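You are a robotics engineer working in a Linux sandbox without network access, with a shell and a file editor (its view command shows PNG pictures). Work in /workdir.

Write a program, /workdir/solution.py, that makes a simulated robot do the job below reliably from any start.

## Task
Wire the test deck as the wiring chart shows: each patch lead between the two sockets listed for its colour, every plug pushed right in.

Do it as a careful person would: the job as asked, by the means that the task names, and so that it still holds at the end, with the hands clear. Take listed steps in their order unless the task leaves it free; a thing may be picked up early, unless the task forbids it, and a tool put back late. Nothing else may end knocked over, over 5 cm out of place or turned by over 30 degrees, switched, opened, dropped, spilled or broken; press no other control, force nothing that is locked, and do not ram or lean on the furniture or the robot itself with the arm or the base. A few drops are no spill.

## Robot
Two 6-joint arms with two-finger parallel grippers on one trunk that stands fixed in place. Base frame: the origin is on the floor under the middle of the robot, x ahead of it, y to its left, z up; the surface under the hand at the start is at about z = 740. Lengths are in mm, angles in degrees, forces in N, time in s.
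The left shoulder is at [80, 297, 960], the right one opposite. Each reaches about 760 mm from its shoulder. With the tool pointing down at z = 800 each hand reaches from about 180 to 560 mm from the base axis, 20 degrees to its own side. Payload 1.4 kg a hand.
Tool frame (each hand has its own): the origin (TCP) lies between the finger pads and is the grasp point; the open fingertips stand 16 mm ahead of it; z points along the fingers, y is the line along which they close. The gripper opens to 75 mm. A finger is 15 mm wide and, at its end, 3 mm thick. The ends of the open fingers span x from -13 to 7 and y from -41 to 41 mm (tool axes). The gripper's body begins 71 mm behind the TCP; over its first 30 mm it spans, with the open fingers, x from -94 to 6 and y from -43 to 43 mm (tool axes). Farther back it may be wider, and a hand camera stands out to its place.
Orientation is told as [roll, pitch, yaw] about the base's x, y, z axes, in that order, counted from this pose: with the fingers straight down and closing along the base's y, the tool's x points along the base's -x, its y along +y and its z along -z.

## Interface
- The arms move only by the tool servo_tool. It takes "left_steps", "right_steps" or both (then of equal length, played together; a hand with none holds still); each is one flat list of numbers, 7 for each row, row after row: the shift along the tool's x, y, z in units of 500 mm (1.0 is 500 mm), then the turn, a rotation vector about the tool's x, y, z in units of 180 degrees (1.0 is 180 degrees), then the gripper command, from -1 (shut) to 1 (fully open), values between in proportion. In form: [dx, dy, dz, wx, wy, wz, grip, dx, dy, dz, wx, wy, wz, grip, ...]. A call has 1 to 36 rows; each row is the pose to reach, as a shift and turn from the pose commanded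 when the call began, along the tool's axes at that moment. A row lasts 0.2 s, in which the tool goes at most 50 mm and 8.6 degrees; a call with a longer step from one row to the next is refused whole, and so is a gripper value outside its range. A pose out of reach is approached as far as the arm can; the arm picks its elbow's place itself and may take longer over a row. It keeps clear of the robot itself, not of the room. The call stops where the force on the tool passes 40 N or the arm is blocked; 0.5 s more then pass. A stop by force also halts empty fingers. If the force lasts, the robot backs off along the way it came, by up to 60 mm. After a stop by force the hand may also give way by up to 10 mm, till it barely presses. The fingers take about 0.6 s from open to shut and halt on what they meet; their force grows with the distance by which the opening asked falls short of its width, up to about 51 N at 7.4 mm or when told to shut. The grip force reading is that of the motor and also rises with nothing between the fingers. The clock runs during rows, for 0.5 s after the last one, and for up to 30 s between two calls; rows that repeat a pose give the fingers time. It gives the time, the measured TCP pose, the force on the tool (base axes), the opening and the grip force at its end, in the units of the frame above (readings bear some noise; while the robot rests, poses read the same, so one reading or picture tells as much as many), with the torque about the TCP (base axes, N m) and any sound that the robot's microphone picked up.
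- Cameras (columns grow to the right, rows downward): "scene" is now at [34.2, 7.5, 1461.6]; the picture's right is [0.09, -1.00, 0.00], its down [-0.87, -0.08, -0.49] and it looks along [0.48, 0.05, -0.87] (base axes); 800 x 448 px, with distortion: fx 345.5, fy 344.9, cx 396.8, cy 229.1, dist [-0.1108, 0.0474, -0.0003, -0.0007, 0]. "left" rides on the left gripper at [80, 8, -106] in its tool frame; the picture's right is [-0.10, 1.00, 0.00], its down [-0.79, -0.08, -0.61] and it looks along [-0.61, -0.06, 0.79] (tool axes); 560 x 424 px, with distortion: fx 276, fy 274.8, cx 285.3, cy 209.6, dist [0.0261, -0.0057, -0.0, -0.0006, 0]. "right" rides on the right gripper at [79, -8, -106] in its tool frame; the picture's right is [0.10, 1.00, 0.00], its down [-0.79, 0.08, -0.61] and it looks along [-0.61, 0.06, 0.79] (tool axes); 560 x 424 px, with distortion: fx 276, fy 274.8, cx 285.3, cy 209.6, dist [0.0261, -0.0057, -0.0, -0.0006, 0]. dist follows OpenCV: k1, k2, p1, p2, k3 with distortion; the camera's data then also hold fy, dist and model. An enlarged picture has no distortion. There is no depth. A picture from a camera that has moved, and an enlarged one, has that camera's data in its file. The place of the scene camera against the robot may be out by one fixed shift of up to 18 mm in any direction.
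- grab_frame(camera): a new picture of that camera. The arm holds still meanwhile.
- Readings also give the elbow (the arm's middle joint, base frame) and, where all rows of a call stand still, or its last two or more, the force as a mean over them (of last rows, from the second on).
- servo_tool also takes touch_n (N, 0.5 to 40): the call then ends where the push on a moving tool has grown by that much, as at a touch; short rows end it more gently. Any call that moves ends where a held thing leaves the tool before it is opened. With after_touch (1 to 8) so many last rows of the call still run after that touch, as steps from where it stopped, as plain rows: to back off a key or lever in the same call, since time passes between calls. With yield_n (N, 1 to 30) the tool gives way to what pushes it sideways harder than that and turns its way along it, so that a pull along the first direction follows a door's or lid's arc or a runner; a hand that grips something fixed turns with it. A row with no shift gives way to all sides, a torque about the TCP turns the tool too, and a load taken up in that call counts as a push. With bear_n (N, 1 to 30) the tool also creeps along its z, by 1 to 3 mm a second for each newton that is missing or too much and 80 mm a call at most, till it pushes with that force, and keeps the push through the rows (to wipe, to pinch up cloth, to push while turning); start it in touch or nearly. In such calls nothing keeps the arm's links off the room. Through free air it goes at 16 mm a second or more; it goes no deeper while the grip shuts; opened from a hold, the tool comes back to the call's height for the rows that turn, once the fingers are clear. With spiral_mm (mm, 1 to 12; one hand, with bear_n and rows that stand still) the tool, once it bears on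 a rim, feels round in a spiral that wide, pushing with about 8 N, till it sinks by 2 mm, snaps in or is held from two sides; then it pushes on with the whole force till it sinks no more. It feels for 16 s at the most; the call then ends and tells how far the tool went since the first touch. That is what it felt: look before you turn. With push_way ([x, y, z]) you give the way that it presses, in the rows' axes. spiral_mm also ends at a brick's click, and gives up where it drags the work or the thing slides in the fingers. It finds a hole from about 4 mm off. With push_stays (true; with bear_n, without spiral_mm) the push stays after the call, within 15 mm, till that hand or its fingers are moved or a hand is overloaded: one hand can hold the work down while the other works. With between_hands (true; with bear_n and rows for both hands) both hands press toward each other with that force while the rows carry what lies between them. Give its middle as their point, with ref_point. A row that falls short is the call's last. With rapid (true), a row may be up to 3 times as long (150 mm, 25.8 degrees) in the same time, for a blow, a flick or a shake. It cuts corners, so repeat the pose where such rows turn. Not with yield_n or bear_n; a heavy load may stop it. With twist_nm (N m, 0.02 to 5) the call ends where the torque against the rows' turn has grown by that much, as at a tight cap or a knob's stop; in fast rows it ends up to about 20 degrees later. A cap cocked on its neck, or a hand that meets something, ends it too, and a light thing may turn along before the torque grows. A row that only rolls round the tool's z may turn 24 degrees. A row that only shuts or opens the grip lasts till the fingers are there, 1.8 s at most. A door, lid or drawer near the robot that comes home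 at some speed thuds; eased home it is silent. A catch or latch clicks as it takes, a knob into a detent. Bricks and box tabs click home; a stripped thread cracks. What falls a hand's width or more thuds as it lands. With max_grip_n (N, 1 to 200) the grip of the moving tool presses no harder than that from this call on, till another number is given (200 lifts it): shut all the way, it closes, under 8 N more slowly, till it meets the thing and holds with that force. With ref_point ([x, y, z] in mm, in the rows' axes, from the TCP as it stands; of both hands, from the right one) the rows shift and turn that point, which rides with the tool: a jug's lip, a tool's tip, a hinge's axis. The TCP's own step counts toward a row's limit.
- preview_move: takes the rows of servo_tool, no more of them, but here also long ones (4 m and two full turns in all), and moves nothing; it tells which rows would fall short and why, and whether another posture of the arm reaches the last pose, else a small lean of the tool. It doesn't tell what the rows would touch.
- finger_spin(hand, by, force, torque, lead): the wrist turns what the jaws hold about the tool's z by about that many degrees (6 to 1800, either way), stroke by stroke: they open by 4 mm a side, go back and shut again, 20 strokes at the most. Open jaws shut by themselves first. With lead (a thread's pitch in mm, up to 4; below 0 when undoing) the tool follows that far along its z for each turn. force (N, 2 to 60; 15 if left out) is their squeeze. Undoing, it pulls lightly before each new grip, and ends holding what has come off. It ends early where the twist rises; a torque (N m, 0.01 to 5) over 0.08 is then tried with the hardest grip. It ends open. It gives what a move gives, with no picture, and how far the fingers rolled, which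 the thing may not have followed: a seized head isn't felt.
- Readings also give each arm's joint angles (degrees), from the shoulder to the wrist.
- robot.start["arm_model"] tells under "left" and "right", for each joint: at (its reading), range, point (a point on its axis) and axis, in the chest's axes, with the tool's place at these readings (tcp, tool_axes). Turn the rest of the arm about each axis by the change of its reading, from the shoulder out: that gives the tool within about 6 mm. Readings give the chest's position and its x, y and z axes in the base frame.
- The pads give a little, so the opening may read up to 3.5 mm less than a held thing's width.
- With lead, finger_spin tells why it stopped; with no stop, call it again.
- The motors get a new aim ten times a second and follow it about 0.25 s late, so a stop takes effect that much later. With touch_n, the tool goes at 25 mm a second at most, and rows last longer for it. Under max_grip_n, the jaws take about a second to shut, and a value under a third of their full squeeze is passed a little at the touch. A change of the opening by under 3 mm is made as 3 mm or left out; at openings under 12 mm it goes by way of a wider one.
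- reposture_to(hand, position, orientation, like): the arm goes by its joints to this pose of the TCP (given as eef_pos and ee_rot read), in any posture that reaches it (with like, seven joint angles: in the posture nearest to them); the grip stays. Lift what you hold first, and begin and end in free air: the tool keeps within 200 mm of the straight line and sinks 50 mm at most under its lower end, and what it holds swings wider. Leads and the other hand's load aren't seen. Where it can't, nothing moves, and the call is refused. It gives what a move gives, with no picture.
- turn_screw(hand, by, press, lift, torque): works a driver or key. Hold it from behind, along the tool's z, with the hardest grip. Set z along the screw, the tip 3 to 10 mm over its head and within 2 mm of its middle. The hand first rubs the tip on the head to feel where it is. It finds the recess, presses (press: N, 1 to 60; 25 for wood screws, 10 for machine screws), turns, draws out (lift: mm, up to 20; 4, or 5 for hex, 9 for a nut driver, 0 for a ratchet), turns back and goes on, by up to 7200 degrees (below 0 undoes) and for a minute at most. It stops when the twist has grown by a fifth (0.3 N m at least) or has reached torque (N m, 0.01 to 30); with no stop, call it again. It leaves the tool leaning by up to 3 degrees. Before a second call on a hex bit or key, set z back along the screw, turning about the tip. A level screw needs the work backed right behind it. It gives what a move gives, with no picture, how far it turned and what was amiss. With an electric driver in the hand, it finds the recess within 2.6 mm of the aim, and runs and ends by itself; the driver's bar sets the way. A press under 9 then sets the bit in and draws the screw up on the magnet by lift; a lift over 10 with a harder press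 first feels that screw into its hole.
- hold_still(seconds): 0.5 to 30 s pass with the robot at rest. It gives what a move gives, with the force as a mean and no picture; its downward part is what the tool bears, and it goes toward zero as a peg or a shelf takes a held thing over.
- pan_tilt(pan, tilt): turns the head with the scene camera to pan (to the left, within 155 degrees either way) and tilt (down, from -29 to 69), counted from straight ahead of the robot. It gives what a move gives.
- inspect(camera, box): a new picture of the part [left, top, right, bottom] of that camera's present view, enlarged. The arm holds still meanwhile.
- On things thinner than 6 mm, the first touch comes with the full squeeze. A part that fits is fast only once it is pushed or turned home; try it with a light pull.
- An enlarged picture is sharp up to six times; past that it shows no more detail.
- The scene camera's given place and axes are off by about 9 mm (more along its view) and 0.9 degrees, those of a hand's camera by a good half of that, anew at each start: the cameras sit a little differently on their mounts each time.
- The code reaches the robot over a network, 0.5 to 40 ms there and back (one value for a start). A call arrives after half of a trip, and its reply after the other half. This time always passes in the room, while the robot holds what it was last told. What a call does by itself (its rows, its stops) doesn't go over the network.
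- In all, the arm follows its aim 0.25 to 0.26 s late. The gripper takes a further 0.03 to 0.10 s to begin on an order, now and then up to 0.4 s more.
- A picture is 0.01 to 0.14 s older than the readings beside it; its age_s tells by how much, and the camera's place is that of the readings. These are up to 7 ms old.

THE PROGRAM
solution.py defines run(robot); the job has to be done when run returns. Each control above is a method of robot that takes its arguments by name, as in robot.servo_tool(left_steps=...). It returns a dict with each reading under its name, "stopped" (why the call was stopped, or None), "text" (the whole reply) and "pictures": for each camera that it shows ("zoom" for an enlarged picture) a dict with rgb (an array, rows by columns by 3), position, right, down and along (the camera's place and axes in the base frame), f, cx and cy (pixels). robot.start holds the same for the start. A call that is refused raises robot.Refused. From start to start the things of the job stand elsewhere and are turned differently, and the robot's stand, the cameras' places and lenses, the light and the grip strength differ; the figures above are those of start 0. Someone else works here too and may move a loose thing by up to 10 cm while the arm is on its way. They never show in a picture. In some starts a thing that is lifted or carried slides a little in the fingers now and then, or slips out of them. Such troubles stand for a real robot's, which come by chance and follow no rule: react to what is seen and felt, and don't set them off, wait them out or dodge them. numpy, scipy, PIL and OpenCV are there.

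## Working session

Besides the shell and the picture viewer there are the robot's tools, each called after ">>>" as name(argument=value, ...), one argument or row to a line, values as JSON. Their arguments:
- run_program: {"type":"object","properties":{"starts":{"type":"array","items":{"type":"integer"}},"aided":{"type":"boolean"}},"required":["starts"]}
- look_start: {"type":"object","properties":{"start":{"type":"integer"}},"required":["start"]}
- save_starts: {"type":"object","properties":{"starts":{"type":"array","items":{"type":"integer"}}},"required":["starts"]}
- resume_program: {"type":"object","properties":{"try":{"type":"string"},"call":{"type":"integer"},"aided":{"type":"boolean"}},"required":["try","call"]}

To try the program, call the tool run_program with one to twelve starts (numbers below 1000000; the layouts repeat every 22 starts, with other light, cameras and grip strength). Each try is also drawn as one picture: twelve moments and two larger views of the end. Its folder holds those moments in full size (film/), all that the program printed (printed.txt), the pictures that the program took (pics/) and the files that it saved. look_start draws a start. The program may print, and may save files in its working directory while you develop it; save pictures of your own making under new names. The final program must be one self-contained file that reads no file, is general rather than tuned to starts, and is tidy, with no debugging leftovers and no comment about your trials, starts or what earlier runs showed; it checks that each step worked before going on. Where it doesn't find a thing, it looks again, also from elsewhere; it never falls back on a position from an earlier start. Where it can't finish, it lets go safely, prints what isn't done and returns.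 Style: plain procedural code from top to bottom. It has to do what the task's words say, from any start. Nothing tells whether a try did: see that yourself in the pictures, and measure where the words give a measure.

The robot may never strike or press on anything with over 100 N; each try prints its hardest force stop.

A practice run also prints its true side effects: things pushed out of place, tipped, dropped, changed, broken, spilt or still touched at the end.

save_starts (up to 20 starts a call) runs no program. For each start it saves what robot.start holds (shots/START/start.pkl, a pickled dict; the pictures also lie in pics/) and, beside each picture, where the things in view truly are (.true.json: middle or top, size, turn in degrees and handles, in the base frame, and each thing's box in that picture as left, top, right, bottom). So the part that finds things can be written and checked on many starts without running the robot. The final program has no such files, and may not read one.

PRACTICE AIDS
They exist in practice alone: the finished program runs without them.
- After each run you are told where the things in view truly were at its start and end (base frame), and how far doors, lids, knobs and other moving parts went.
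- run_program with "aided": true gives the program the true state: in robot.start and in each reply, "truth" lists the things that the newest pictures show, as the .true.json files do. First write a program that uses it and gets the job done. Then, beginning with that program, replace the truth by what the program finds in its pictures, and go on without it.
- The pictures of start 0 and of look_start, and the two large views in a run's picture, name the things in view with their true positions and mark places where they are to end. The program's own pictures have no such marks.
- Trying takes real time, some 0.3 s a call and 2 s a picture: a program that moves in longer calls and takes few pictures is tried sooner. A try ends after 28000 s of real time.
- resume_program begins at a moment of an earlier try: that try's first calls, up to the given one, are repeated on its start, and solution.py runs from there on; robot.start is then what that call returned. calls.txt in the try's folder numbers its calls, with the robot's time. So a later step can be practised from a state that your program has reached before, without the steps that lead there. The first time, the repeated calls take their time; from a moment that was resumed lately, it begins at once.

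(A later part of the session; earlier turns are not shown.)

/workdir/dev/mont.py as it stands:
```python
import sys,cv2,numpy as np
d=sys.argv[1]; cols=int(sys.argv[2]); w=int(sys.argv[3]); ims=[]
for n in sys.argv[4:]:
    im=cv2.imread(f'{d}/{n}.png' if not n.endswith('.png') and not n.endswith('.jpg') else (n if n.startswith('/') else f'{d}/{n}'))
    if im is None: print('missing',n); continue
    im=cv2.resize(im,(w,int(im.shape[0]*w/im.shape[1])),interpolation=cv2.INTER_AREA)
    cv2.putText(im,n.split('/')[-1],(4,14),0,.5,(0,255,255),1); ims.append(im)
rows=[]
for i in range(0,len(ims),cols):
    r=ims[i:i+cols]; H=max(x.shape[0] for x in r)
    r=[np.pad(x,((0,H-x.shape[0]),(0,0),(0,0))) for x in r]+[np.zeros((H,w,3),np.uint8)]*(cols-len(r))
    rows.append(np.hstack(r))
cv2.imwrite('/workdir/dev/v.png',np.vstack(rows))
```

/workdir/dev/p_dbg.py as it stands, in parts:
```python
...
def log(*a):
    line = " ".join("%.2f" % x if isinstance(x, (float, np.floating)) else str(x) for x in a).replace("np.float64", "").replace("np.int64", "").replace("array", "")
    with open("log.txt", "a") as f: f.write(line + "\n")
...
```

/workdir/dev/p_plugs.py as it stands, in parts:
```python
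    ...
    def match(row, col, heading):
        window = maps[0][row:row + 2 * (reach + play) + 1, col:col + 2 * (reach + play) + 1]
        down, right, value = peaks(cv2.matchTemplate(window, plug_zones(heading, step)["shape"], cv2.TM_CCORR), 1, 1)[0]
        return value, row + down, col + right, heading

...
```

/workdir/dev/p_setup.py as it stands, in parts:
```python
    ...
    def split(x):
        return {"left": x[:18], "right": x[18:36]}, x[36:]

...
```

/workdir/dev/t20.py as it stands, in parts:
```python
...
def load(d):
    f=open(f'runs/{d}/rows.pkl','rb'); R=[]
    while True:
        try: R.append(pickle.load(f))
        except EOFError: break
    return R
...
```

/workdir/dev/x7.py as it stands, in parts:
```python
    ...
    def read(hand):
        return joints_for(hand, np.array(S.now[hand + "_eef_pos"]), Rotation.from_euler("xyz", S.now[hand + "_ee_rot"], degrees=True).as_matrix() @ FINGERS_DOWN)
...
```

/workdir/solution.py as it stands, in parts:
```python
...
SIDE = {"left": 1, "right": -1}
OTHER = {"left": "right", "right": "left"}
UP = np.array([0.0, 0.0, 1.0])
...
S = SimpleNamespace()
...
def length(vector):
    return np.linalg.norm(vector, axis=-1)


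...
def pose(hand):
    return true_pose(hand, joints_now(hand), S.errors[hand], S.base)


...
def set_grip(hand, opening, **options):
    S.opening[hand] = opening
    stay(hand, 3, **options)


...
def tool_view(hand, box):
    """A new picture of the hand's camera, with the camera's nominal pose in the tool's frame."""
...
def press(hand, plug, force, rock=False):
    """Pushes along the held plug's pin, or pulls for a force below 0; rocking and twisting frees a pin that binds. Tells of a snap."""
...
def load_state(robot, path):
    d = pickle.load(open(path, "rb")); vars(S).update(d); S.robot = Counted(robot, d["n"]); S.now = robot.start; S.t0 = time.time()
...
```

View /workdir/dev/v.png

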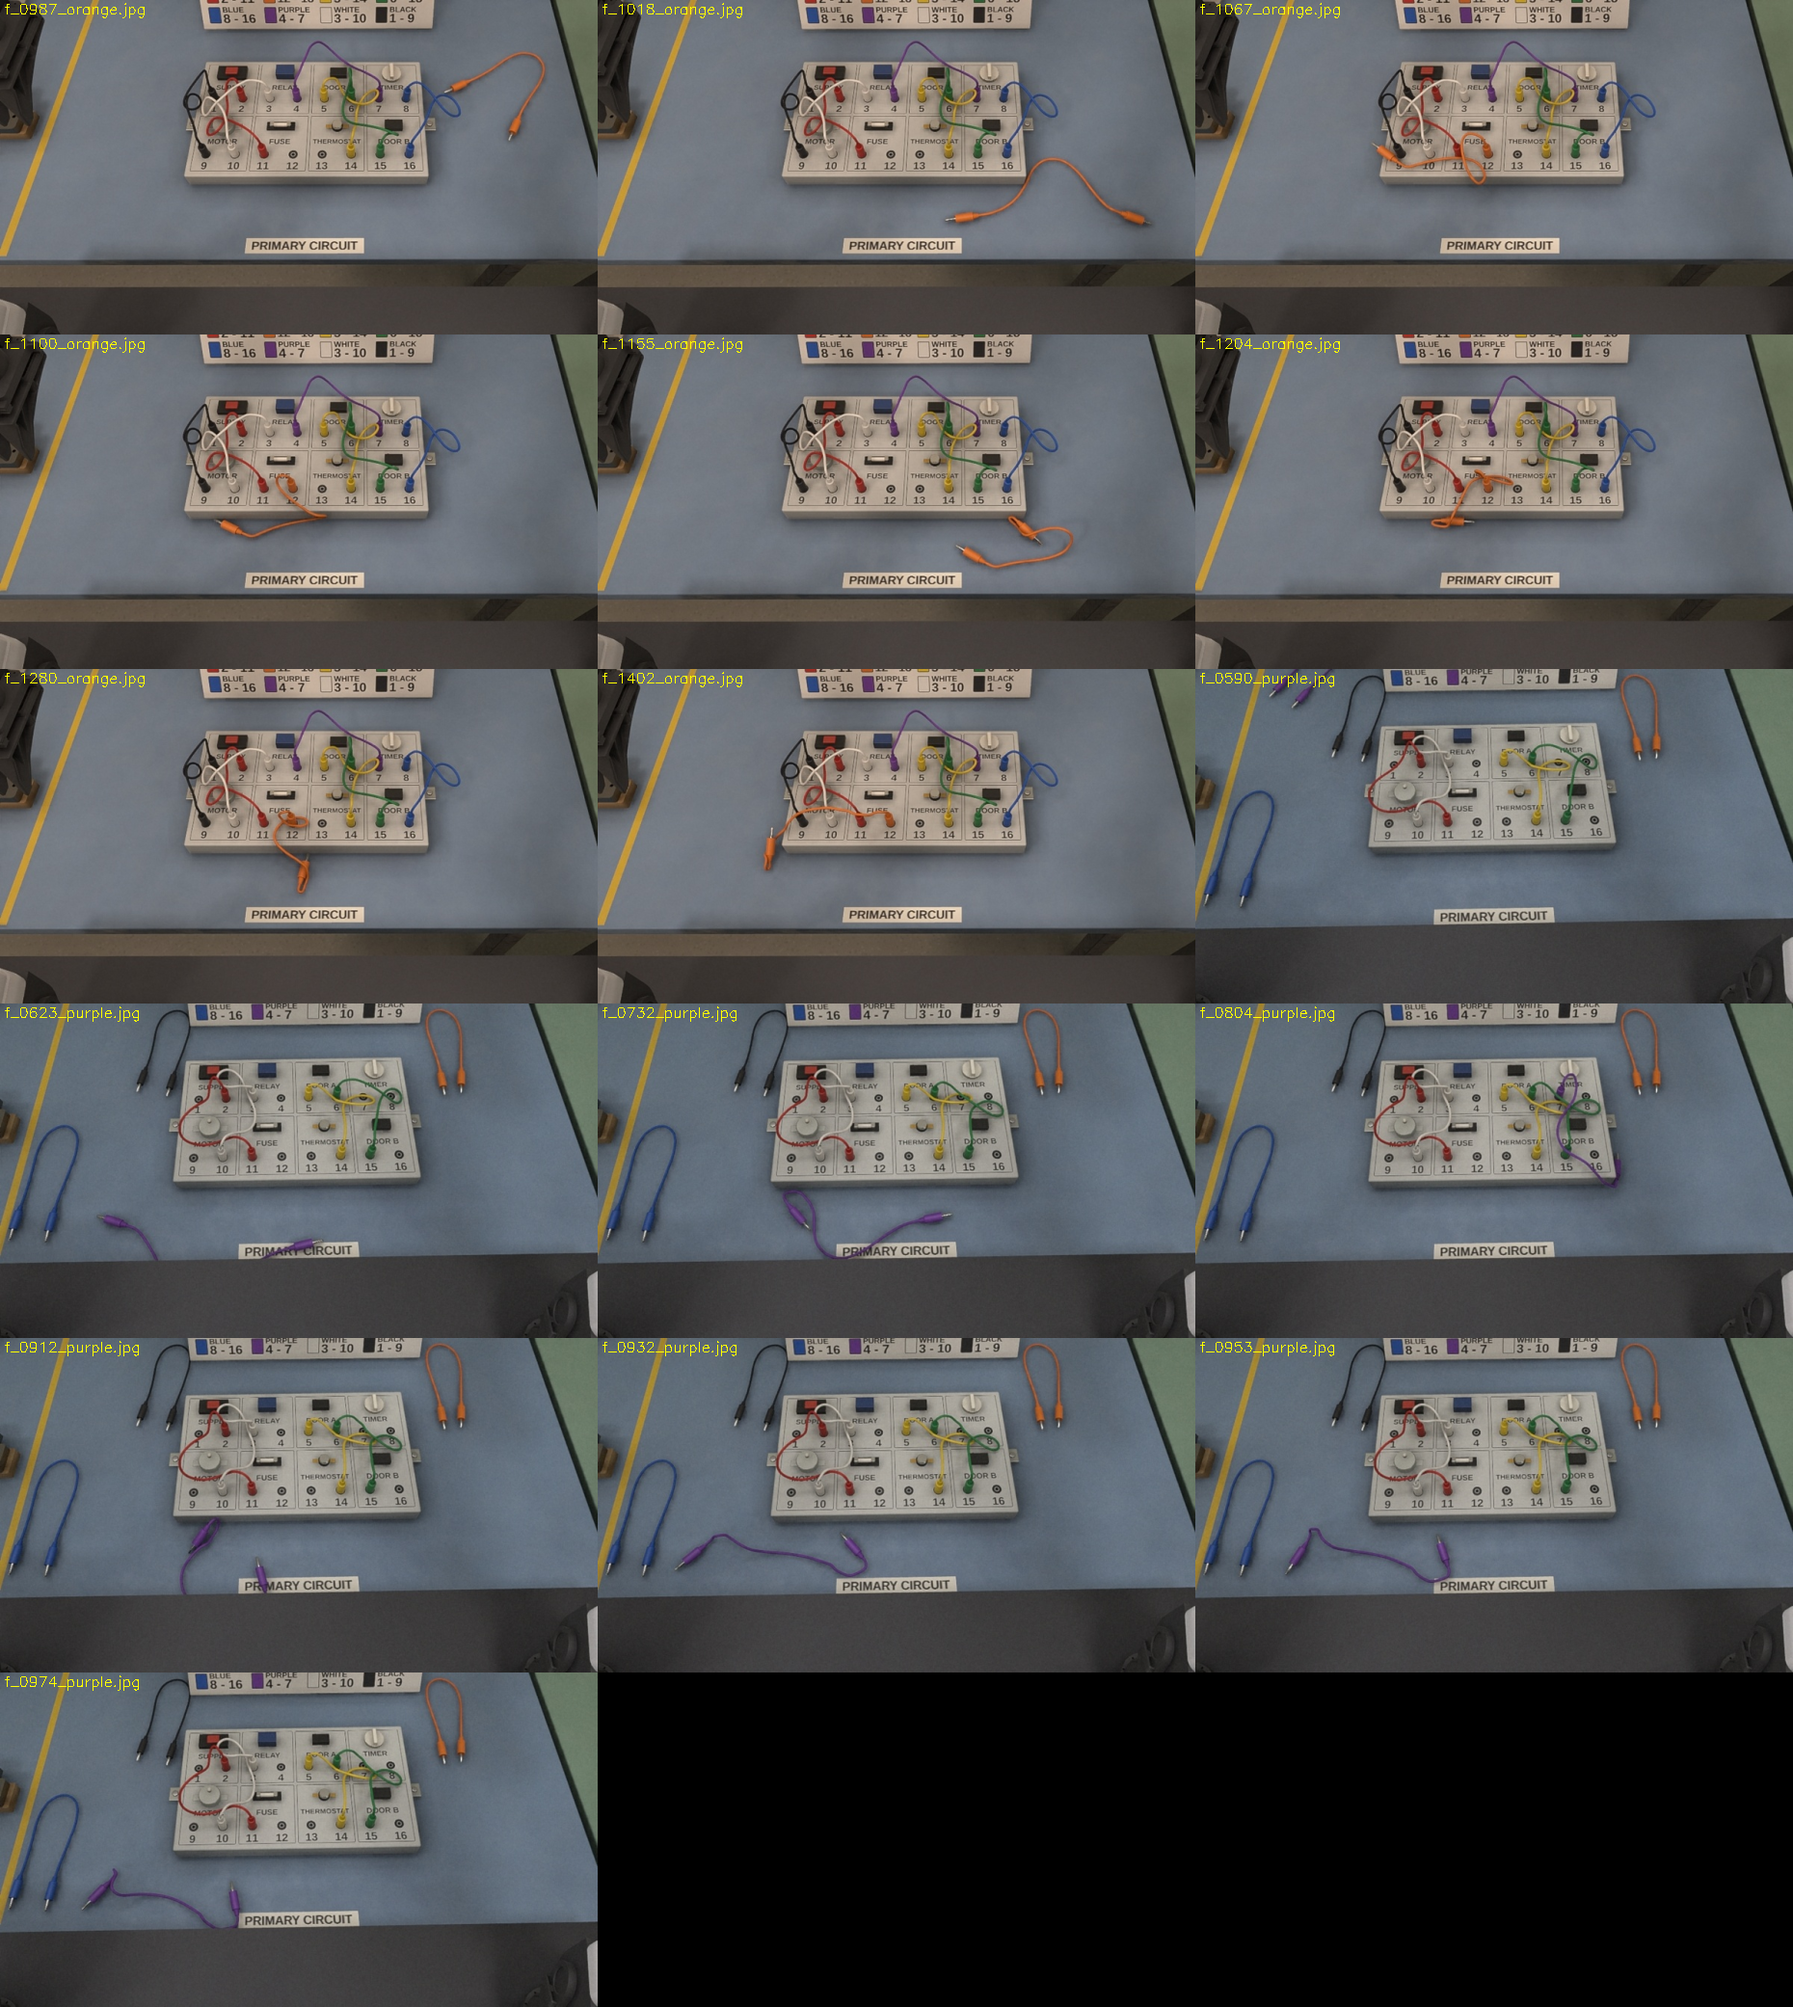

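```bash
cd /workdir; grep -n "plug_in(\|def socket_heading\|wish\|lay_out(" dev/p_work_031.bak | head -30; python3 - <<'E'
import re,glob,numpy as np
SOCK={'red':(11,2),'whi':(10,3),'bla':(9,1),'yel':(14,5),'gre':(15,6),'blu':(16,8),'ora':(12,13),'pur':(4,7)}
num=lambda l:[float(x) for x in re.findall(r'-?\d+\.?\d*',l)]
for run in ('031','032'):
  rows=[]
  for d in sorted(glob.glob('runs/%s_start*'%run)):
    L=open(d+'/log.txt').read().split('\n')
    deck=[l for l in L if l.startswith('calls')]
    if not deck: continue
    o=num(deck[0].split('deck')[1])
    state={}; cur=None
    for l in L:
        if re.match(r'[a-z]+ t=',l):
            c=l[:3]
            if state.get(c,{}).get('n')==1 and 'rep' not in state[c]:
                state[c]['rep']=1
                s=state[c]
                if 'UNPLUG' in l: rows.append((c,int(o[0]),s['h'],s['att'],None,None,None,d[-2:]))
                else:
                    p=num(l.split('cost')[1]); rows.append((c,int(o[0]),s['h'],s['att'],p[1],p[2],p[3],d[-2:]))
            cur=state.setdefault(c,{'n':0,'att':0})
        if l.startswith('   aim') and cur['n']==0: cur['h']=num(l)[3]; cur['att']+=1
        if l.startswith('   open'): cur['n']+=1
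  print(run)
  for c in SOCK:
    print(c,' '.join('%s:%d/h%d%s(%s)'%(r[7],r[1],r[2],'*'*(r[3]-1),'UN' if r[4] is None else '%d,%d'%(r[4],abs(r[5])-abs((3.5-(SOCK[c][0]-1)%8)*44))) for r in rows if r[0]==c))
E
```

```text
102:def lay_out(hand, across, side, overhang):
224:def socket_heading(hand, plug, socket, wish=None):
225:    """The hand's heading at a socket, as near to the wish as is comfortable, and how far its joints then stay from their limits."""
227:    wish = outward(hand, top) / 2 if wish is None else wish
230:        options.append((min(spare, 18) - 0.08 * abs(heading - wish), heading, spare))
304:def insert(hand, plug, socket, wish, height, clear):
306:    heading, top = socket_heading(hand, plug, socket, wish)[0], on_deck(SOCKETS[socket])
326:def plug_in(hand, socket, across, wish, height):
328:    for attempt, heading in enumerate((wish, -50 * np.sign(wish), 90 * np.sign(wish))):
436:    lay_out(hand, resting_place(socket, taker) + SIDE[taker] * (0, 0, 30, -25, 55)[tries % 5], SIDE[taker], 40)
438:    plug_in(hand, socket, on_deck(SOCKETS[socket])[1], (70 if rear else 20) * SIDE[taker], 22 if rear and not S.seated else 62)
445:    lay_out(hand, across, side, overhang)
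474:        plug_in(plan.hand, second, anchor[1], np.clip(toward, -60, 60), 112)
031
red 34:438/h20(-131,105) 35:431/h20(-91,191) 36:429/h20(-53,172) 37:366/h20(-78,171) 38:372/h20(UN) 40:432/h20(-150,122) 41:469/h20(-124,135) 42:480/h20(-151,181) 43:432/h20(-71,169)
whi 34:438/h20(-117,197) 35:431/h20(-121,133) 37:366/h20*(UN) 38:372/h-20(-142,-103) 40:432/h20(-95,151) 41:469/h20(UN) 43:432/h-50**(-107,125)
bla 34:438/h20(-104,118) 35:431/h20(-114,116) 37:366/h20(-70,151) 38:372/h20(-34,144) 40:432/h20(-117,61) 42:480/h20(-75,112) 43:432/h20(-96,85)
yel 34:438/h20(-106,62) 35:431/h-20*(-143,93) 36:429/h-20*(-102,164) 37:366/h-50****(-57,159) 38:372/h-20(UN) 40:432/h20(-128,60) 41:469/h20(-125,64) 42:480/h0(UN) 43:432/h-20(-90,182)
gre 34:438/h-20*(-60,104) 35:431/h-20(-99,150) 36:429/h-20*(-107,82) 37:366/h-20(-87,128) 38:372/h-20(UN) 40:432/h-20(-90,186) 41:469/h-10(-127,-85) 42:480/h50**(-111,171) 43:432/h-20(-78,178)
blu 34:438/h50**(-58,65) 35:431/h-20(-109,116) 37:366/h-20(-114,173) 38:372/h-20(-84,115) 40:432/h-50****(-85,93) 42:480/h-20(-139,92) 43:432/h-20(-96,135)
ora 34:438/h20(-122,123) 35:431/h-20*(-86,180) 37:366/h-20(-89,186) 38:372/h-20(-44,238) 40:432/h20(UN) 42:480/h-20*(-132,185) 43:432/h-20(-85,181)
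pur 34:438/h-70(-125,12) 35:431/h-70(-91,222) 36:429/h-70(-126,7) 37:366/h-60(-68,182) 38:372/h-70*(-121,170) 40:432/h70(UN) 41:469/h-50(-109,-9) 42:480/h40(-132,55) 43:432/h-60(UN)
032
red 44:434/h40(-146,101) 45:439/h40(-64,159) 46:389/h40(UN) 47:436/h40(-114,141) 48:401/h40(-151,142) 49:423/h40(-135,91) 50:426/h40(-159,139) 51:449/h40(-78,176) 52:418/h40(-135,96) 59:382/h40(-5,193) 64:474/h40(-128,171)
whi 44:434/h40(-140,118) 45:439/h40(-108,127) 47:436/h40(-140,154) 48:401/h40(-120,123) 49:423/h40*(-145,73) 50:426/h-30(UN) 51:449/h-30(-123,-107) 52:418/h40(-95,149) 59:382/h40(-82,102) 64:474/h40(-120,176)
bla 44:434/h40(-108,4) 45:439/h40(-128,101) 46:389/h-10*(-74,63) 47:436/h40(-133,98) 48:401/h40(-123,95) 49:423/h40(-122,77) 50:426/h-10*(-66,105) 51:449/h40(-113,185) 52:418/h40(-122,155) 59:382/h40(-91,180) 64:474/h40(-126,110)
yel 44:434/h-10*(-147,-55) 45:439/h-30(-104,153) 46:389/h-30(-73,180) 47:436/h-30(-138,183) 48:401/h-30(-133,81) 49:423/h-30(-103,125) 50:426/h-30(-126,129) 51:449/h-30(-118,129) 52:418/h-30(-135,89) 59:382/h-30(-68,161) 64:474/h-30(-144,133)
gre 44:434/h-30(-133,196) 45:439/h-30(-126,111) 46:389/h-30(-64,167) 47:436/h-30(-98,198) 48:401/h-30(-129,112) 49:423/h-30(-142,47) 50:426/h-30(-142,66) 51:449/h-30(-128,71) 52:418/h-30(-141,46) 59:382/h-30(-89,145) 64:474/h-30(-104,194)
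blu 44:434/h-30(-107,108) 45:439/h-30(-117,104) 46:389/h-30(-72,116) 47:436/h-30(-96,115) 48:401/h-30(-90,93) 49:423/h-30(-125,135) 50:426/h-30(-99,80) 51:449/h-30(-126,69) 52:418/h-30(-122,114) 59:382/h-30(-91,105) 64:474/h-30(-129,118)
ora 44:434/h40(-68,196) 45:439/h-30(-128,106) 46:389/h40(-61,209) 47:436/h40(UN) 48:401/h-30(-125,87) 50:426/h-30(-134,92) 51:449/h-30(-122,116) 52:418/h-30(-133,91) 59:382/h-30(-86,184) 64:474/h-30(-101,184)
pur 44:434/h70(-124,37) 45:439/h-70(-106,206) 46:389/h70(-104,45) 47:436/h-70(-129,13) 48:401/h70(-134,45) 49:423/h-70(-124,160) 50:426/h-70(-107,208) 51:449/h-70(-111,118) 52:418/h-70(-148,95) 59:382/h-20****(UN) 64:474/h20*(-119,27)
```

```bash
cd /workdir; python3 dev/mont.py runs 3 620 $(cd runs; for d in 032_start* 031_start3[4-7]; do ls $d/f_* | head -1; done)
```

```text
(no output)
```

View /workdir/dev/v.png

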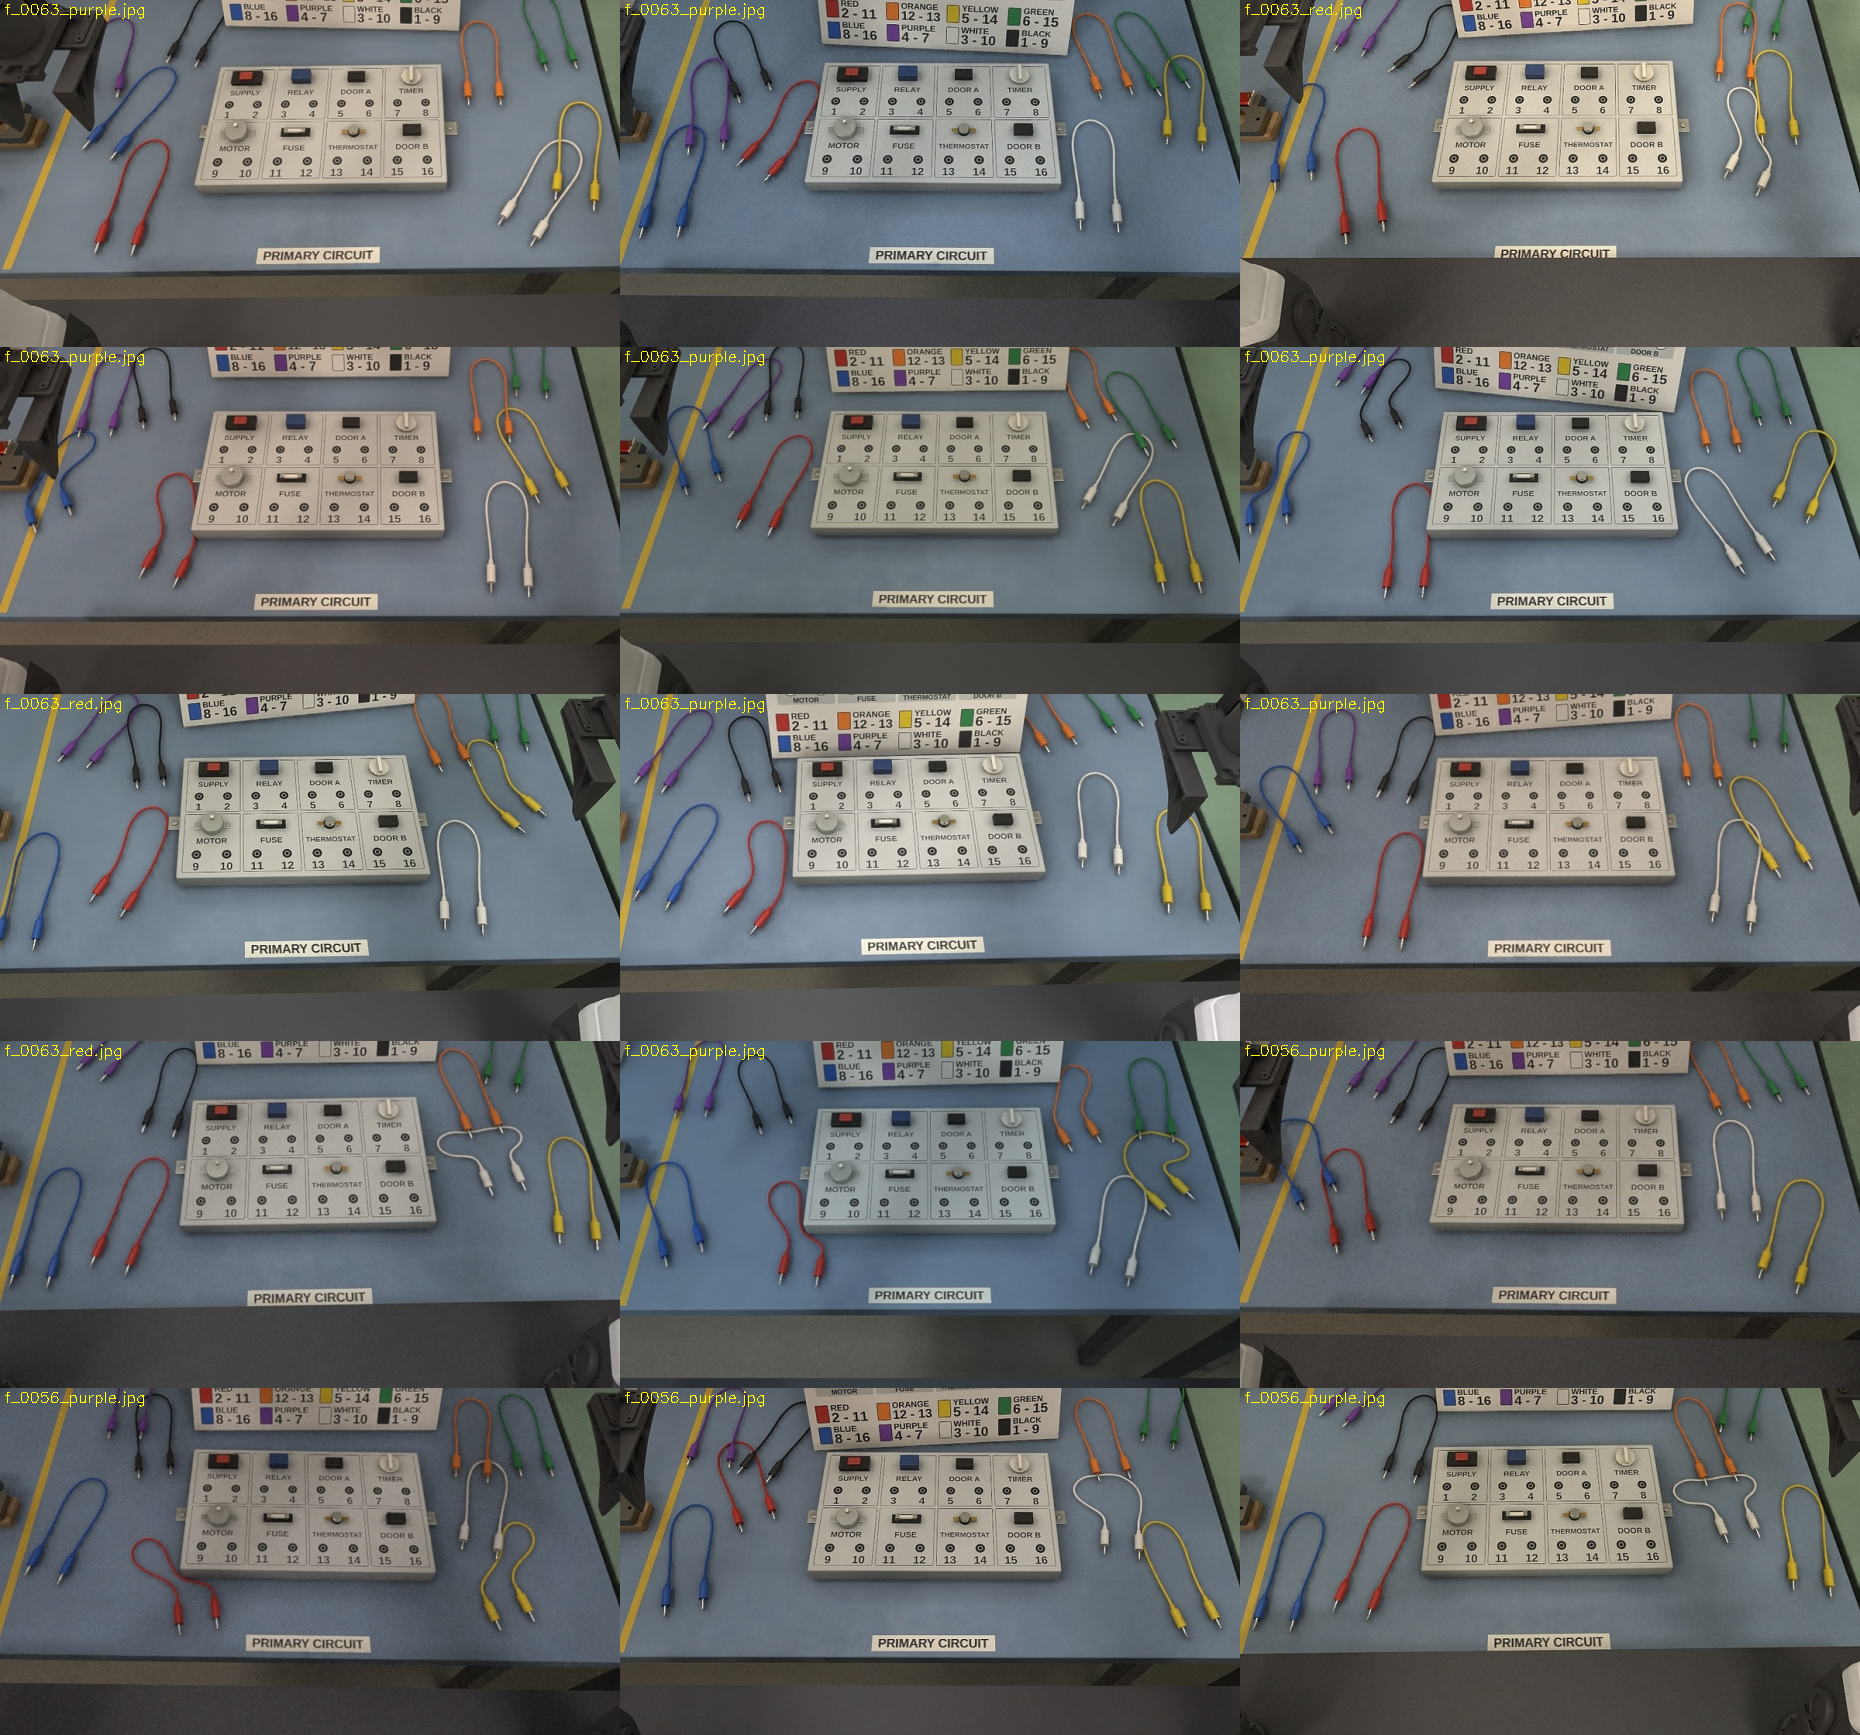

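```bash
cd /workdir; for d in runs/032_start*; do echo $d $(grep -m1 "place purple" $d/log.txt) $(grep -m1 "^purple" $d/log.txt | cut -d' ' -f4); done; cat dev/p_deck.py dev/p_setup.py | sed -n 1,200p; cat dev/x11.py; cat dev/mk.sh
```

```text
runs/032_start44 place purple {'red': 0, 'yel': 0, 'gre': 0, 'whi': 76, 'blu': 0, 'bla': 0, 'ora': 0} left
runs/032_start45 place purple {'red': 0, 'yel': 0, 'gre': 0, 'whi': 96, 'blu': 0, 'bla': 0, 'ora': 0} left
runs/032_start46 place purple {'red': 0, 'yel': 0, 'gre': 0, 'whi': 120, 'blu': 0, 'bla': 0, 'ora': 0} left
runs/032_start47 place purple {'red': 0, 'yel': 0, 'gre': 0, 'whi': 107, 'blu': 0, 'bla': 0, 'ora': 0} left
runs/032_start48 place purple {'red': 0, 'yel': 0, 'gre': 0, 'whi': 113, 'blu': 0, 'bla': 0, 'ora': 0} left
runs/032_start49 place purple {'red': 0, 'yel': 0, 'gre': 0, 'whi': 90, 'blu': 0, 'bla': 0, 'ora': 0} left
runs/032_start50 place purple {'red': 0, 'yel': 0, 'gre': 0, 'whi': 909, 'blu': 0, 'bla': 32, 'ora': 0} left
runs/032_start51 place purple {'red': 0, 'yel': 0, 'gre': 0, 'whi': 0, 'blu': 0, 'bla': 0, 'ora': 0} left
runs/032_start52 place purple {'red': 0, 'yel': 0, 'gre': 0, 'whi': 94, 'blu': 0, 'bla': 0, 'ora': 0} left
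runs/032_start59 place purple {'red': 0, 'yel': 0, 'gre': 0, 'whi': 122, 'blu': 0, 'bla': 0, 'ora': 0} left
runs/032_start64 place purple {'red': 0, 'yel': 0, 'gre': 0, 'whi': 63, 'blu': 0, 'bla': 0, 'ora': 0} left


# ---------------------------------------------------------------- the deck

PRINT_STEP = 0.5
PRINT_GRID = level_grid((-100, 136), (-196, 196), 0, PRINT_STEP)
MARKS = np.array([socket + [ahead, 0, 0] for socket in SOCKETS for ahead in (0, -19, 22)])


def socket_pattern(radius):
    """A socket's brightness by the distance from its middle: a dark disc with a bright ring."""
    return (np.clip(radius - 6, 0, 1) + 0.5 * np.exp(-(radius - 2.7) ** 2)).astype(np.float32)


def find_deck(views):
    """The deck's origin and axes from its two rows of sockets, or None."""
    grid = level_grid((220, 720), (-420, 450), DECK_Z)
    picture = np.pad(grey(sample(views, grid)[0]), 10, mode="edge")
    score = cv2.matchTemplate(picture, socket_pattern(np.hypot(*np.mgrid[-10:11, -10:11])), cv2.TM_CCOEFF_NORMED)
    spots = np.array([grid[row, col] for row, col, _ in peaks(score, 40, 15)])
    hits, seen = np.zeros(16, bool), None
    for first in spots:
        for span in first - spots:
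            apart = round(length(span) / 44)
            if not 3 <= apart <= 7 or span[1] < 1.2 * abs(span[0]):
                continue
            axes = turn("z", bearing(span) - 90) * length(span) / (44 * apart)
            for n in (0, 8):
                gaps = length((first + (SOCKETS - SOCKETS[n]) @ axes.T)[:, None] - spots)
                if (gaps.min(1) < 5).sum() > hits.sum():
                    hits, seen = gaps.min(1) < 5, spots[gaps.argmin(1)]
    if hits.sum() < 13:
        return None
    fit = least_squares(lambda p: (SOCKETS[hits] @ turn("z", p[2]).T + [p[0], p[1], DECK_Z] - seen[hits]).ravel(), [*seen[hits].mean(0)[:2], 0])
    return np.array([*fit.x[:2], DECK_Z]), turn("z", fit.x[2])


def register(view, pattern, marks, searches, slack, least=4):
    """The view with its pose corrected so that the pattern's marks fall where it shows them, or None if it shows too few.

    searches are the distances within which the marks are sought, pass by pass; slack is how far the pose may be off.
    """
    start, change, about = view, np.zeros(6), view["at"] + 140 * view["axes"][:, 2]

    def changed(c):
        return {**start, "at": about + spin(c[3:]) @ (start["at"] - about) + c[:3], "axes": spin(c[3:]) @ start["axes"]}

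    for search in searches:
        rough = search > 15
        pad, half = int(search / PRINT_STEP), int((21 if rough else 10) / PRINT_STEP)
        grid = level_grid((-100 - search, 136 + search), (-196 - search, 196 + search), 0, PRINT_STEP)
        picture, seen = sample([view], on_deck(grid))
        picture, points, pixels = grey(picture), [], []
        for mark in SOCKETS if rough else marks:
            row, col = np.round((PRINT_GRID[0, 0, :2] - mark[:2]) / PRINT_STEP).astype(int) - half
            if seen[row + pad:row + pad + 2 * half, col + pad:col + pad + 2 * half].mean() < (0.5 if rough else 0.98):
                continue
            place, value = summit(cv2.matchTemplate(picture[row:row + 2 * (half + pad), col:col + 2 * (half + pad)],
                                                    pattern[row:row + 2 * half, col:col + 2 * half], cv2.TM_CCOEFF_NORMED))
            if value > (0.5 if rough else 0.7):
                points.append(on_deck(mark))
                pixels.append(project(view, on_deck(mark - np.append((place - pad) * PRINT_STEP, 0))))
        if len(points) < least:
            return None
        points, pixels = np.array(points), np.array(pixels)

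        def misses(c):
            return (onto_level(changed(c), pixels, DECK_Z) - points)[:, :2]

        if rough:
            shifts = misses(change)
            change[:2] -= shifts[(length(shifts[:, None] - shifts) < 16).sum(1).argmax()]
        change = least_squares(lambda c: np.append(np.arcsinh(misses(c) / (search / 12)), c / np.repeat(slack, 3)), change, loss="soft_l1").x
        view = changed(change)
    matched = (length(misses(change)) < 1).sum()
    return {**view, "matched": matched} if matched >= least else None


# ---------------------------------------------------------------- getting to know the place

def rest_pose(hand):
    return np.array([160, 615 * SIDE[hand], 1010]), facing(60 * SIDE[hand], 15)


def scene_views(points, across, down):
    """Enlarged pictures of the scene camera that cover the points, in tiles."""
    camera, reach = as_view(S.scene), S.scene["dist"]
    xy = (project(camera, np.array(points, float)) - camera["centre"]) / camera["f"]
    square = (xy ** 2).sum(1, keepdims=True)
    pixels = camera["centre"] + camera["f"] * xy * (1 + reach[0] * square + reach[1] * square ** 2)
    size = np.ptp(pixels, axis=0) / [across, down]
    half = np.maximum(size / 2 + 5, (size[::-1] / 2 + 5) * [800 / 448, 448 / 800])
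    views = []
    for tile in np.ndindex(across, down):
        middle = np.clip(pixels.min(0) + size * np.add(tile, 0.5), half, [800, 448] - half)
        reply = S.robot.inspect(camera="scene", box=[int(x) for x in (*middle - half, *middle + half)])
        views.append({**as_view(reply["pictures"]["zoom"]), **S.scene_pose})
    return views


def table_views():
    return scene_views([[x, y, TABLE_Z] for x in (160, 800) for y in (-560, 0, 640)], 3, 3)


def deck_view():
    return scene_views(on_deck([[x, y, 0] for x in (-100, 136) for y in (-200, 200)]), 1, 1)[0]


def survey(tilt):
    """Finds the deck and reads the chart with the scene camera; tells whether that worked."""
    S.now = S.robot.pan_tilt(pan=0, tilt=tilt)
    S.scene, S.scene_pose = S.robot.grab_frame(camera="scene")["pictures"]["scene"], {}
    views = table_views()
    deck = find_deck(views)
    if deck is None:
        return False
    S.deck_origin, S.deck_axes = deck
    close = register(deck_view(), socket_pattern(np.min([length(PRINT_GRID - socket) for socket in SOCKETS], 0)), SOCKETS, (7, 3), (20, 3))
    if close is None:
        return False
    S.scene_pose = {"at": close["at"], "axes": close["axes"]}
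    views = [{**view, **S.scene_pose} for view in views]
    picture = sample([close], on_deck(PRINT_GRID))[0]
    S.deck_print, S.white["scene"] = grey(picture), np.median(picture[60:-60, 60:-60].reshape(-1, 3), 0)
    chart = read_chart(views)
    if chart is None:
        return False
    S.wiring, S.chart_corners = chart
    return True


def fingertips(views):
    """The pixels of the open fingers' tips, in pictures of one hand's camera with different things behind them."""
    light = np.max([view["rgb"].max(2) for view in views], 0).astype(np.float32)
    tips = []
    for side in (-1, 1):
        left, top = project(views[0], np.array([6, 39 * side, 16])).astype(int) - 36
        window = cv2.resize(light[top:top + 90, left:left + 72], None, fx=4, fy=4, interpolation=cv2.INTER_CUBIC)
        _, parts, boxes, _ = cv2.connectedComponentsWithStats((window < np.mean(np.percentile(window, (2, 85)))).astype(np.uint8))
        rows, cols = np.nonzero(parts == 1 + boxes[1:, 4].argmax())
        tips.append([left + (cols[rows < rows.min() + 8].mean() - 1.5) / 4, top + (rows.min() - 2) / 4])
    return np.array(tips)


def fit_errors(sightings, tips):
    """Finds the arms' errors, and the base's against the deck, that explain where the hands' cameras were seen to be."""
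    def split(x):
        return {"left": x[:18], "right": x[18:36]}, x[36:]

    def misses(x):
        errors, base = split(x)
        parts = [(errors[hand] - USUAL_ERRORS) / ERROR_SPREAD for hand in SIDE] + [base / [15, 15, 1.5, 1]]
        for hand, joints, nominal, seen in sightings:
            view = placed(nominal, *true_pose(hand, joints, errors[hand], base), errors[hand][12:])
            off = view["at"] - seen["at"] + 140 * (view["axes"][:, 2] - seen["axes"][:, 2])
            parts += [off / 0.7, np.degrees(cv2.Rodrigues(view["axes"].T @ seen["axes"])[0].ravel()) / 0.2]
        for hand, (nominal, pixels) in tips.items():
            view = placed(nominal, np.zeros(3), np.eye(3), errors[hand][12:])
            parts.append((project(view, np.array([[6, -39, 16], [6, 39, 16]])) - pixels).ravel() / 0.4)
        return np.concatenate(parts)

    fit = least_squares(misses, np.concatenate([S.errors["left"], S.errors["right"], S.base]), loss="soft_l1", f_scale=2, max_nfev=12)
    S.errors, S.base = split(fit.x)
    if tips: log("fit", len(sightings), abs(fit.fun[40:]).max(), fit.fun[40:].std(), fit.fun[-8:], "\n", S.errors["left"], "\n", S.errors["right"], S.base)  #DBG


def calibrate():
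    """Shows each hand's camera the deck in several postures to learn where the hands truly are; tells whether that worked."""
    sightings, tips = [], {}
    for hand, side in SIDE.items():
        anchor = np.array([S.deck_origin[0] - 90, side * max(side * S.deck_origin[1] + 70, 40), 0])
        views, colours = [], []
        for x, y, z, heading, lean, roll in [(0, 20, 920, -25, 5, 0), (-10, 40, 870, -60, 0, 0), (30, -60, 900, 20, 20, 0), (30, -20, 900, -20, 20, 25),
                                             (40, 30, 835, -10, 22, 0), (110, -10, 840, -35, 25, 0), (20, -50, 880, -25, 50, 0),
                                             (20, 0, 900, -20, 20, -25), (-30, 70, 950, -30, 0, 0), (70, 20, 960, -30, 30, 0)]:
            goal = anchor + [x, y * side, z], facing(heading * side, lean, roll * side)
            if room(hand, *goal) < 4:
                continue
            with suppress(Setback):
                move({hand: [goal]})
            views.append(tool_view(hand, [0, 0, 560, 424]))
            guess = placed(views[-1], *pose(hand), S.errors[hand][12:])
            seen = register(guess, S.deck_print, MARKS, (12, 6, 3) if colours else (55, 12, 6, 3), (20, 8))
            0 and log("  sight", hand, None if seen is None else (seen["matched"], seen["at"] - guess["at"]))  #DBG
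            if seen is not None and seen["matched"] >= (15 if colours else 24):
                sightings.append((hand, joints_now(hand), views[-1], seen))
                picture, shown = sample([seen], on_deck(level_grid((-80, 110), (-170, 170), 0, 3)))
                light = picture[shown]
                colours.append(np.median(light[light.sum(1) > np.median(light.sum(1))], 0))
                if len(colours) in (1, 3):
                    fit_errors(sightings, {})
        move({hand: [rest_pose(hand)]})
        if len(colours) < 4:
            return False
        S.white[hand], tips[hand] = np.median(colours, 0), (views[0], fingertips(views))
        0 and log("white", (np.array(colours) / S.white[hand]).round(2).tolist())  #DBG
    fit_errors(sightings, tips)
    return True


def true_tilt(hand):
    tool_view(hand, [200, 92, 380, 227])
    p = pose(hand)[0]
    t = [t for t in S.truth if t["name"] == S.colour + " banana plug" and length(np.array(t["centre"]) - p) < 60]
    c = [(c, d) for c, d in true_plugs(S.colour) if length(c - p) < 60]
    return (np.degrees(c[0][1][:2]), round(t[0]["centre"][2], 1)) if c else None


def run(robot):
    load_state(robot, glob.glob("/workdir/runs/027_start37/st_red_2*.pkl")[0])
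    S.colour, hand, socket, S.robot.n = "red", "left", 10, 253
    S.opening = {"left": 0, "right": 24}
    S.lag = dict.fromkeys(SIDE, np.zeros(6))
    plug = np.array([-2.7, 0, 4.8, 10.5, 0])
    for method, heading in (("tilt", -40), ("both", -40), ("big", -40), ("lean", -40), ("both", 50), ("big", 50), ("lean", 50)):
        top = on_deck(SOCKETS[socket])
        move({hand: [socket_pose(plug, heading, top, 22)]}, 20)
        top, plug = socket_seen(hand, socket), see_from_behind(hand, plug)
        log(method, heading, "plug", plug, "true tilt", true_tilt(hand), held_truth(hand, "red"))
        move({hand: [socket_pose(plug, heading, top, 7)]}, 15)
        find_hole(hand, plug, heading, top, -1.5)
        way = plug_axes(plug)[1]

        def report(tag):
            heard = S.now.get("heard")
            log("   ", tag, tip_offset(hand, plug, top), S.now[hand + "_contact_force"], S.now[hand + "_moment"], heard, S.now["stopped"], true_tilt(hand))
            return "snap" in (heard or "")

        def bear(force, spins, **more):
            play({hand: [(np.zeros(3), np.array(v, float)) for v in spins]}, bear_n=force, push_way=way.tolist(), **more)
            return report("bear %d" % force)
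        still = [np.zeros(3)] * 11
        done = bear(14, still) or bear(23, still)
        ref = (pin_tip(plug) - 6 * way).tolist()
        for _ in range(0 if done else 4):
            ang = np.arange(0, 721, 45)
            size = {"tilt": 3, "both": 3, "big": 5, "lean": 2}[method]
            twist = 0 if method in ("tilt", "big") else 10
            spins = [size * turn("z", a)[:, 0] + twist * np.sin(np.radians(a / 2)) * way for a in ang] + [np.zeros(3)] * 2
            if method == "lean":
                felt = pose(hand)[1].T @ S.now[hand + "_contact_force"]; aside = felt - way * (felt @ way)
                play({hand: [(min(1, (n + 1) / 5) * aside, v) for n, v in enumerate(spins)]}, bear_n=30, push_way=way.tolist(), ref_point=ref)
                if report("lean"): break
            elif bear(30, spins, ref_point=ref): break
        bear(2, still)
        pull_out(hand, plug, top)
import glob
#!/bin/bash
cd /workdir; f=""; for n in base deck chart plugs arm setup held work "$@"; do if [ -f dev/p_$n.py ]; then f="$f dev/p_$n.py"; else f="$f dev/$n.py"; fi; done
cat $f > solution.py; python3 -c "import ast;ast.parse(open('solution.py').read())"; wc -l solution.py
```

```bash
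cd /workdir; cp solution.py dev/solution_032.py; for f in base deck chart plugs arm setup held work run dbg; do cp dev/p_$f.py dev/p_${f}_032.bak; done
cat > dev/x12.py <<'E'


def true_z(hand):
    v = tool_view(hand, [200, 92, 380, 227])
    cv2.imwrite("x_%d.jpg" % S.robot.n, v["rgb"][:, :, ::-1])
    p = pose(hand)[0]
    t = [t for t in S.truth if "banana plug" in t["name"] and t["name"].startswith(S.colour) and length(np.array(t["centre"]) - p) < 60]
    return (t[0]["centre"][2], t[0].get("tilt")) if t else None


def run(robot):
    best = None
    for path in glob.glob("/workdir/runs/032_start*/rows.pkl"):
        with open(path, "rb") as f:
            while True:
                try: n, rows, options, r = pickle.load(f)
                except EOFError: break
                if abs(r["time_s"] - robot.start["time_s"]) < 3 and "bear_n" in options:
                    d = sum(length(np.subtract(r[h + "_eef_pos"], robot.start[h + "_eef_pos"])) for h in SIDE)
                    if best is None or d < best[0]: best = d, path[:-9], n, list(rows)[0]
    d, folder, n, hand = best
    state = max((p for p in glob.glob(folder + "/st_*.pkl") if int(p[:-4].split("_")[-1]) < n), key=lambda p: int(p[:-4].split("_")[-1]))
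    load_state(robot, state); S.robot.n = n
    S.opening = {hand: 0, OTHER[hand]: 24}; S.lag = dict.fromkeys(SIDE, np.zeros(6))
    way = pose(hand)[1].T @ -UP
    plug = np.array([-1, 0, 6, np.degrees(np.arctan2(way[0], way[2])), 0])
    S.top = np.zeros(3)
    out = [folder[-2:], n, S.colour, "%.1f" % d, true_z(hand)]
    for force, rock in STAGES:
        snap = press(hand, plug, force, rock)
        out.append("%s%d:%s%s" % ("r" if rock else "s", force, true_z(hand), "!" if snap else ""))
        if snap: break
    press(hand, plug, 2); out.append(("un", true_z(hand), S.now.get("heard")))
    set_grip(hand, 24); out.append(("open", S.now.get("heard"), true_z(hand)))
    print(*out)
import glob
STAGES = [(10, True), (23, False), (16, True), (23, False), (23, True), (30, True), (30, True)]
E
dev/mk.sh dbg x12; sed -n 130,138p runs/032_start64/calls.txt | cut -c1-150
```

```text
1524 solution.py
130 178.1 s servo_tool
131 180.6 s servo_tool
132 183.1 s servo_tool
133 186.4 s servo_tool
134 189.2 s servo_tool
135 191.9 s servo_tool
136 191.9 s inspect
137 191.9 s inspect
138 194.6 s servo_tool
```

>>> resume_program(
  try="032_start64",
  call=135,
  aided=true,
)

```text
start 64: the program ran to its end; ended at 219 s after 17 calls; force stops 0; side effects: none; picture: runs/033_start64/film.png
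truly, at the start (base frame, mm): blue patch lead middle [457.0, 419.0, 743.0]; blue banana plug middle [359.0, 402.0, 746.0], turned -65.0 degrees; blue banana plug middle [381.0, 355.0, 746.0], turned -65.0 degrees; red patch lead middle [419.0, 223.0, 743.0]; red banana plug middle [334.0, 224.0, 746.0], turned -95.0 degrees; red banana plug middle [330.0, 172.0, 746.0], turned -95.0 degrees; white patch lead middle [427.0, -278.0, 743.0]; white banana plug middle [346.0, -220.0, 746.0], turned -111.0 degrees; white banana plug middle [328.0, -269.0, 746.0], turned -111.0 degrees; yellow patch lead middle [525.0, -344.0, 743.0]; yellow banana plug middle [435.0, -332.0, 746.0], turned -57.0 degrees; yellow banana plug middle [463.0, -374.0, 746.0], turned -58.0 degrees; purple patch lead middle [725.0, 419.0, 743.0]; purple banana plug middle [628.0, 444.0, 746.0], turned -89.0 degrees; black patch lead middle [689.0, 316.0, 743.0]; black banana plug middle [591.0, 301.0, 746.0], turned -66.0 degrees
truly, at the end (base frame, mm): blue patch lead middle [457.0, 419.0, 743.0]; blue banana plug middle [359.0, 402.0, 746.0], turned -65.0 degrees; blue banana plug middle [381.0, 355.0, 746.0], turned -65.0 degrees; red patch lead middle [409.0, 220.0, 743.0]; red banana plug middle [342.0, 177.0, 746.0], turned -65.0 degrees; red banana plug middle [349.0, 134.0, 746.0], turned -57.0 degrees; white patch lead middle [427.0, -278.0, 743.0]; white banana plug middle [346.0, -220.0, 746.0], turned -111.0 degrees; white banana plug middle [328.0, -269.0, 746.0], turned -111.0 degrees; purple patch lead middle [472.0, -86.0, 786.0]; purple banana plug middle [346.0, -24.0, 750.0], turned 46.0 degrees; purple banana plug middle [525.0, -94.0, 783.0], turned -12.0 degrees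; black patch lead middle [689.0, 316.0, 743.0]; black banana plug middle [591.0, 301.0, 746.0], turned -66.0 degrees; black banana plug middle [612.0, 253.0, 746.0], turned -66.0 degrees; orange patch lead middle [655.0, -231.0, 743.0]
64 135 purple 0.6 (787.0, 3) r10:(784.0, 2) s23:(784.0, 2) r16:(783.0, 2) s23:(783.0, 2) r23:(783.0, 2) r30:(783.0, 3)! ('un', (783.0, 2), None) ('open', None, (783.0, 1))
```

>>> resume_program(
  try="032_start50",
  call=103,
  aided=true,
)

```text
start 50: the program ran to its end; ended at 154 s after 9 calls; force stops 0; side effects: pc red lead is still touched; picture: runs/034_start50/film.png
truly, at the start (base frame, mm): blue patch lead middle [368.0, 312.0, 743.0]; blue banana plug middle [273.0, 340.0, 746.0], turned -91.0 degrees; blue banana plug middle [272.0, 288.0, 746.0], turned -91.0 degrees; red patch lead middle [413.0, 155.0, 743.0]; red banana plug middle [335.0, 211.0, 746.0], turned -117.0 degrees; red banana plug middle [311.0, 165.0, 746.0], turned -117.0 degrees; white patch lead middle [380.0, -326.0, 743.0]; white banana plug middle [290.0, -284.0, 746.0], turned -100.0 degrees; white banana plug middle [281.0, -335.0, 746.0], turned -100.0 degrees; yellow patch lead middle [538.0, -412.0, 743.0]; yellow banana plug middle [435.0, -422.0, 746.0], turned -56.0 degrees; yellow banana plug middle [465.0, -465.0, 746.0], turned -56.0 degrees; purple patch lead middle [666.0, 235.0, 743.0]; purple banana plug middle [586.0, 301.0, 746.0], turned -117.0 degrees; purple banana plug middle [572.0, 251.0, 746.0], turned -118.0 degrees; black patch lead middle [629.0, 172.0, 744.0]
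truly, at the end (base frame, mm): blue patch lead middle [368.0, 312.0, 743.0]; blue banana plug middle [273.0, 340.0, 746.0], turned -91.0 degrees; blue banana plug middle [272.0, 288.0, 746.0], turned -91.0 degrees; red patch lead middle [371.0, 67.0, 790.0]; red banana plug middle [375.0, -19.0, 781.0], turned -40.0 degrees; red banana plug middle [261.0, 125.0, 748.0], turned 47.0 degrees; white patch lead middle [380.0, -326.0, 743.0]; white banana plug middle [290.0, -284.0, 746.0], turned -100.0 degrees; white banana plug middle [281.0, -335.0, 746.0], turned -100.0 degrees; yellow patch lead middle [538.0, -412.0, 743.0]; yellow banana plug middle [435.0, -422.0, 746.0], turned -56.0 degrees; yellow banana plug middle [465.0, -465.0, 746.0], turned -56.0 degrees; purple patch lead middle [666.0, 235.0, 743.0]; purple banana plug middle [572.0, 251.0, 746.0], turned -118.0 degrees; black patch lead middle [629.0, 172.0, 744.0]; black banana plug middle [533.0, 177.0, 746.0], turned -80.0 degrees
50 103 red 0.4 (788.0, 4) r10:(785.0, 2) s23:(781.0, 2)! ('un', (781.0, 2), None) ('open', None, (781.0, 1))
```

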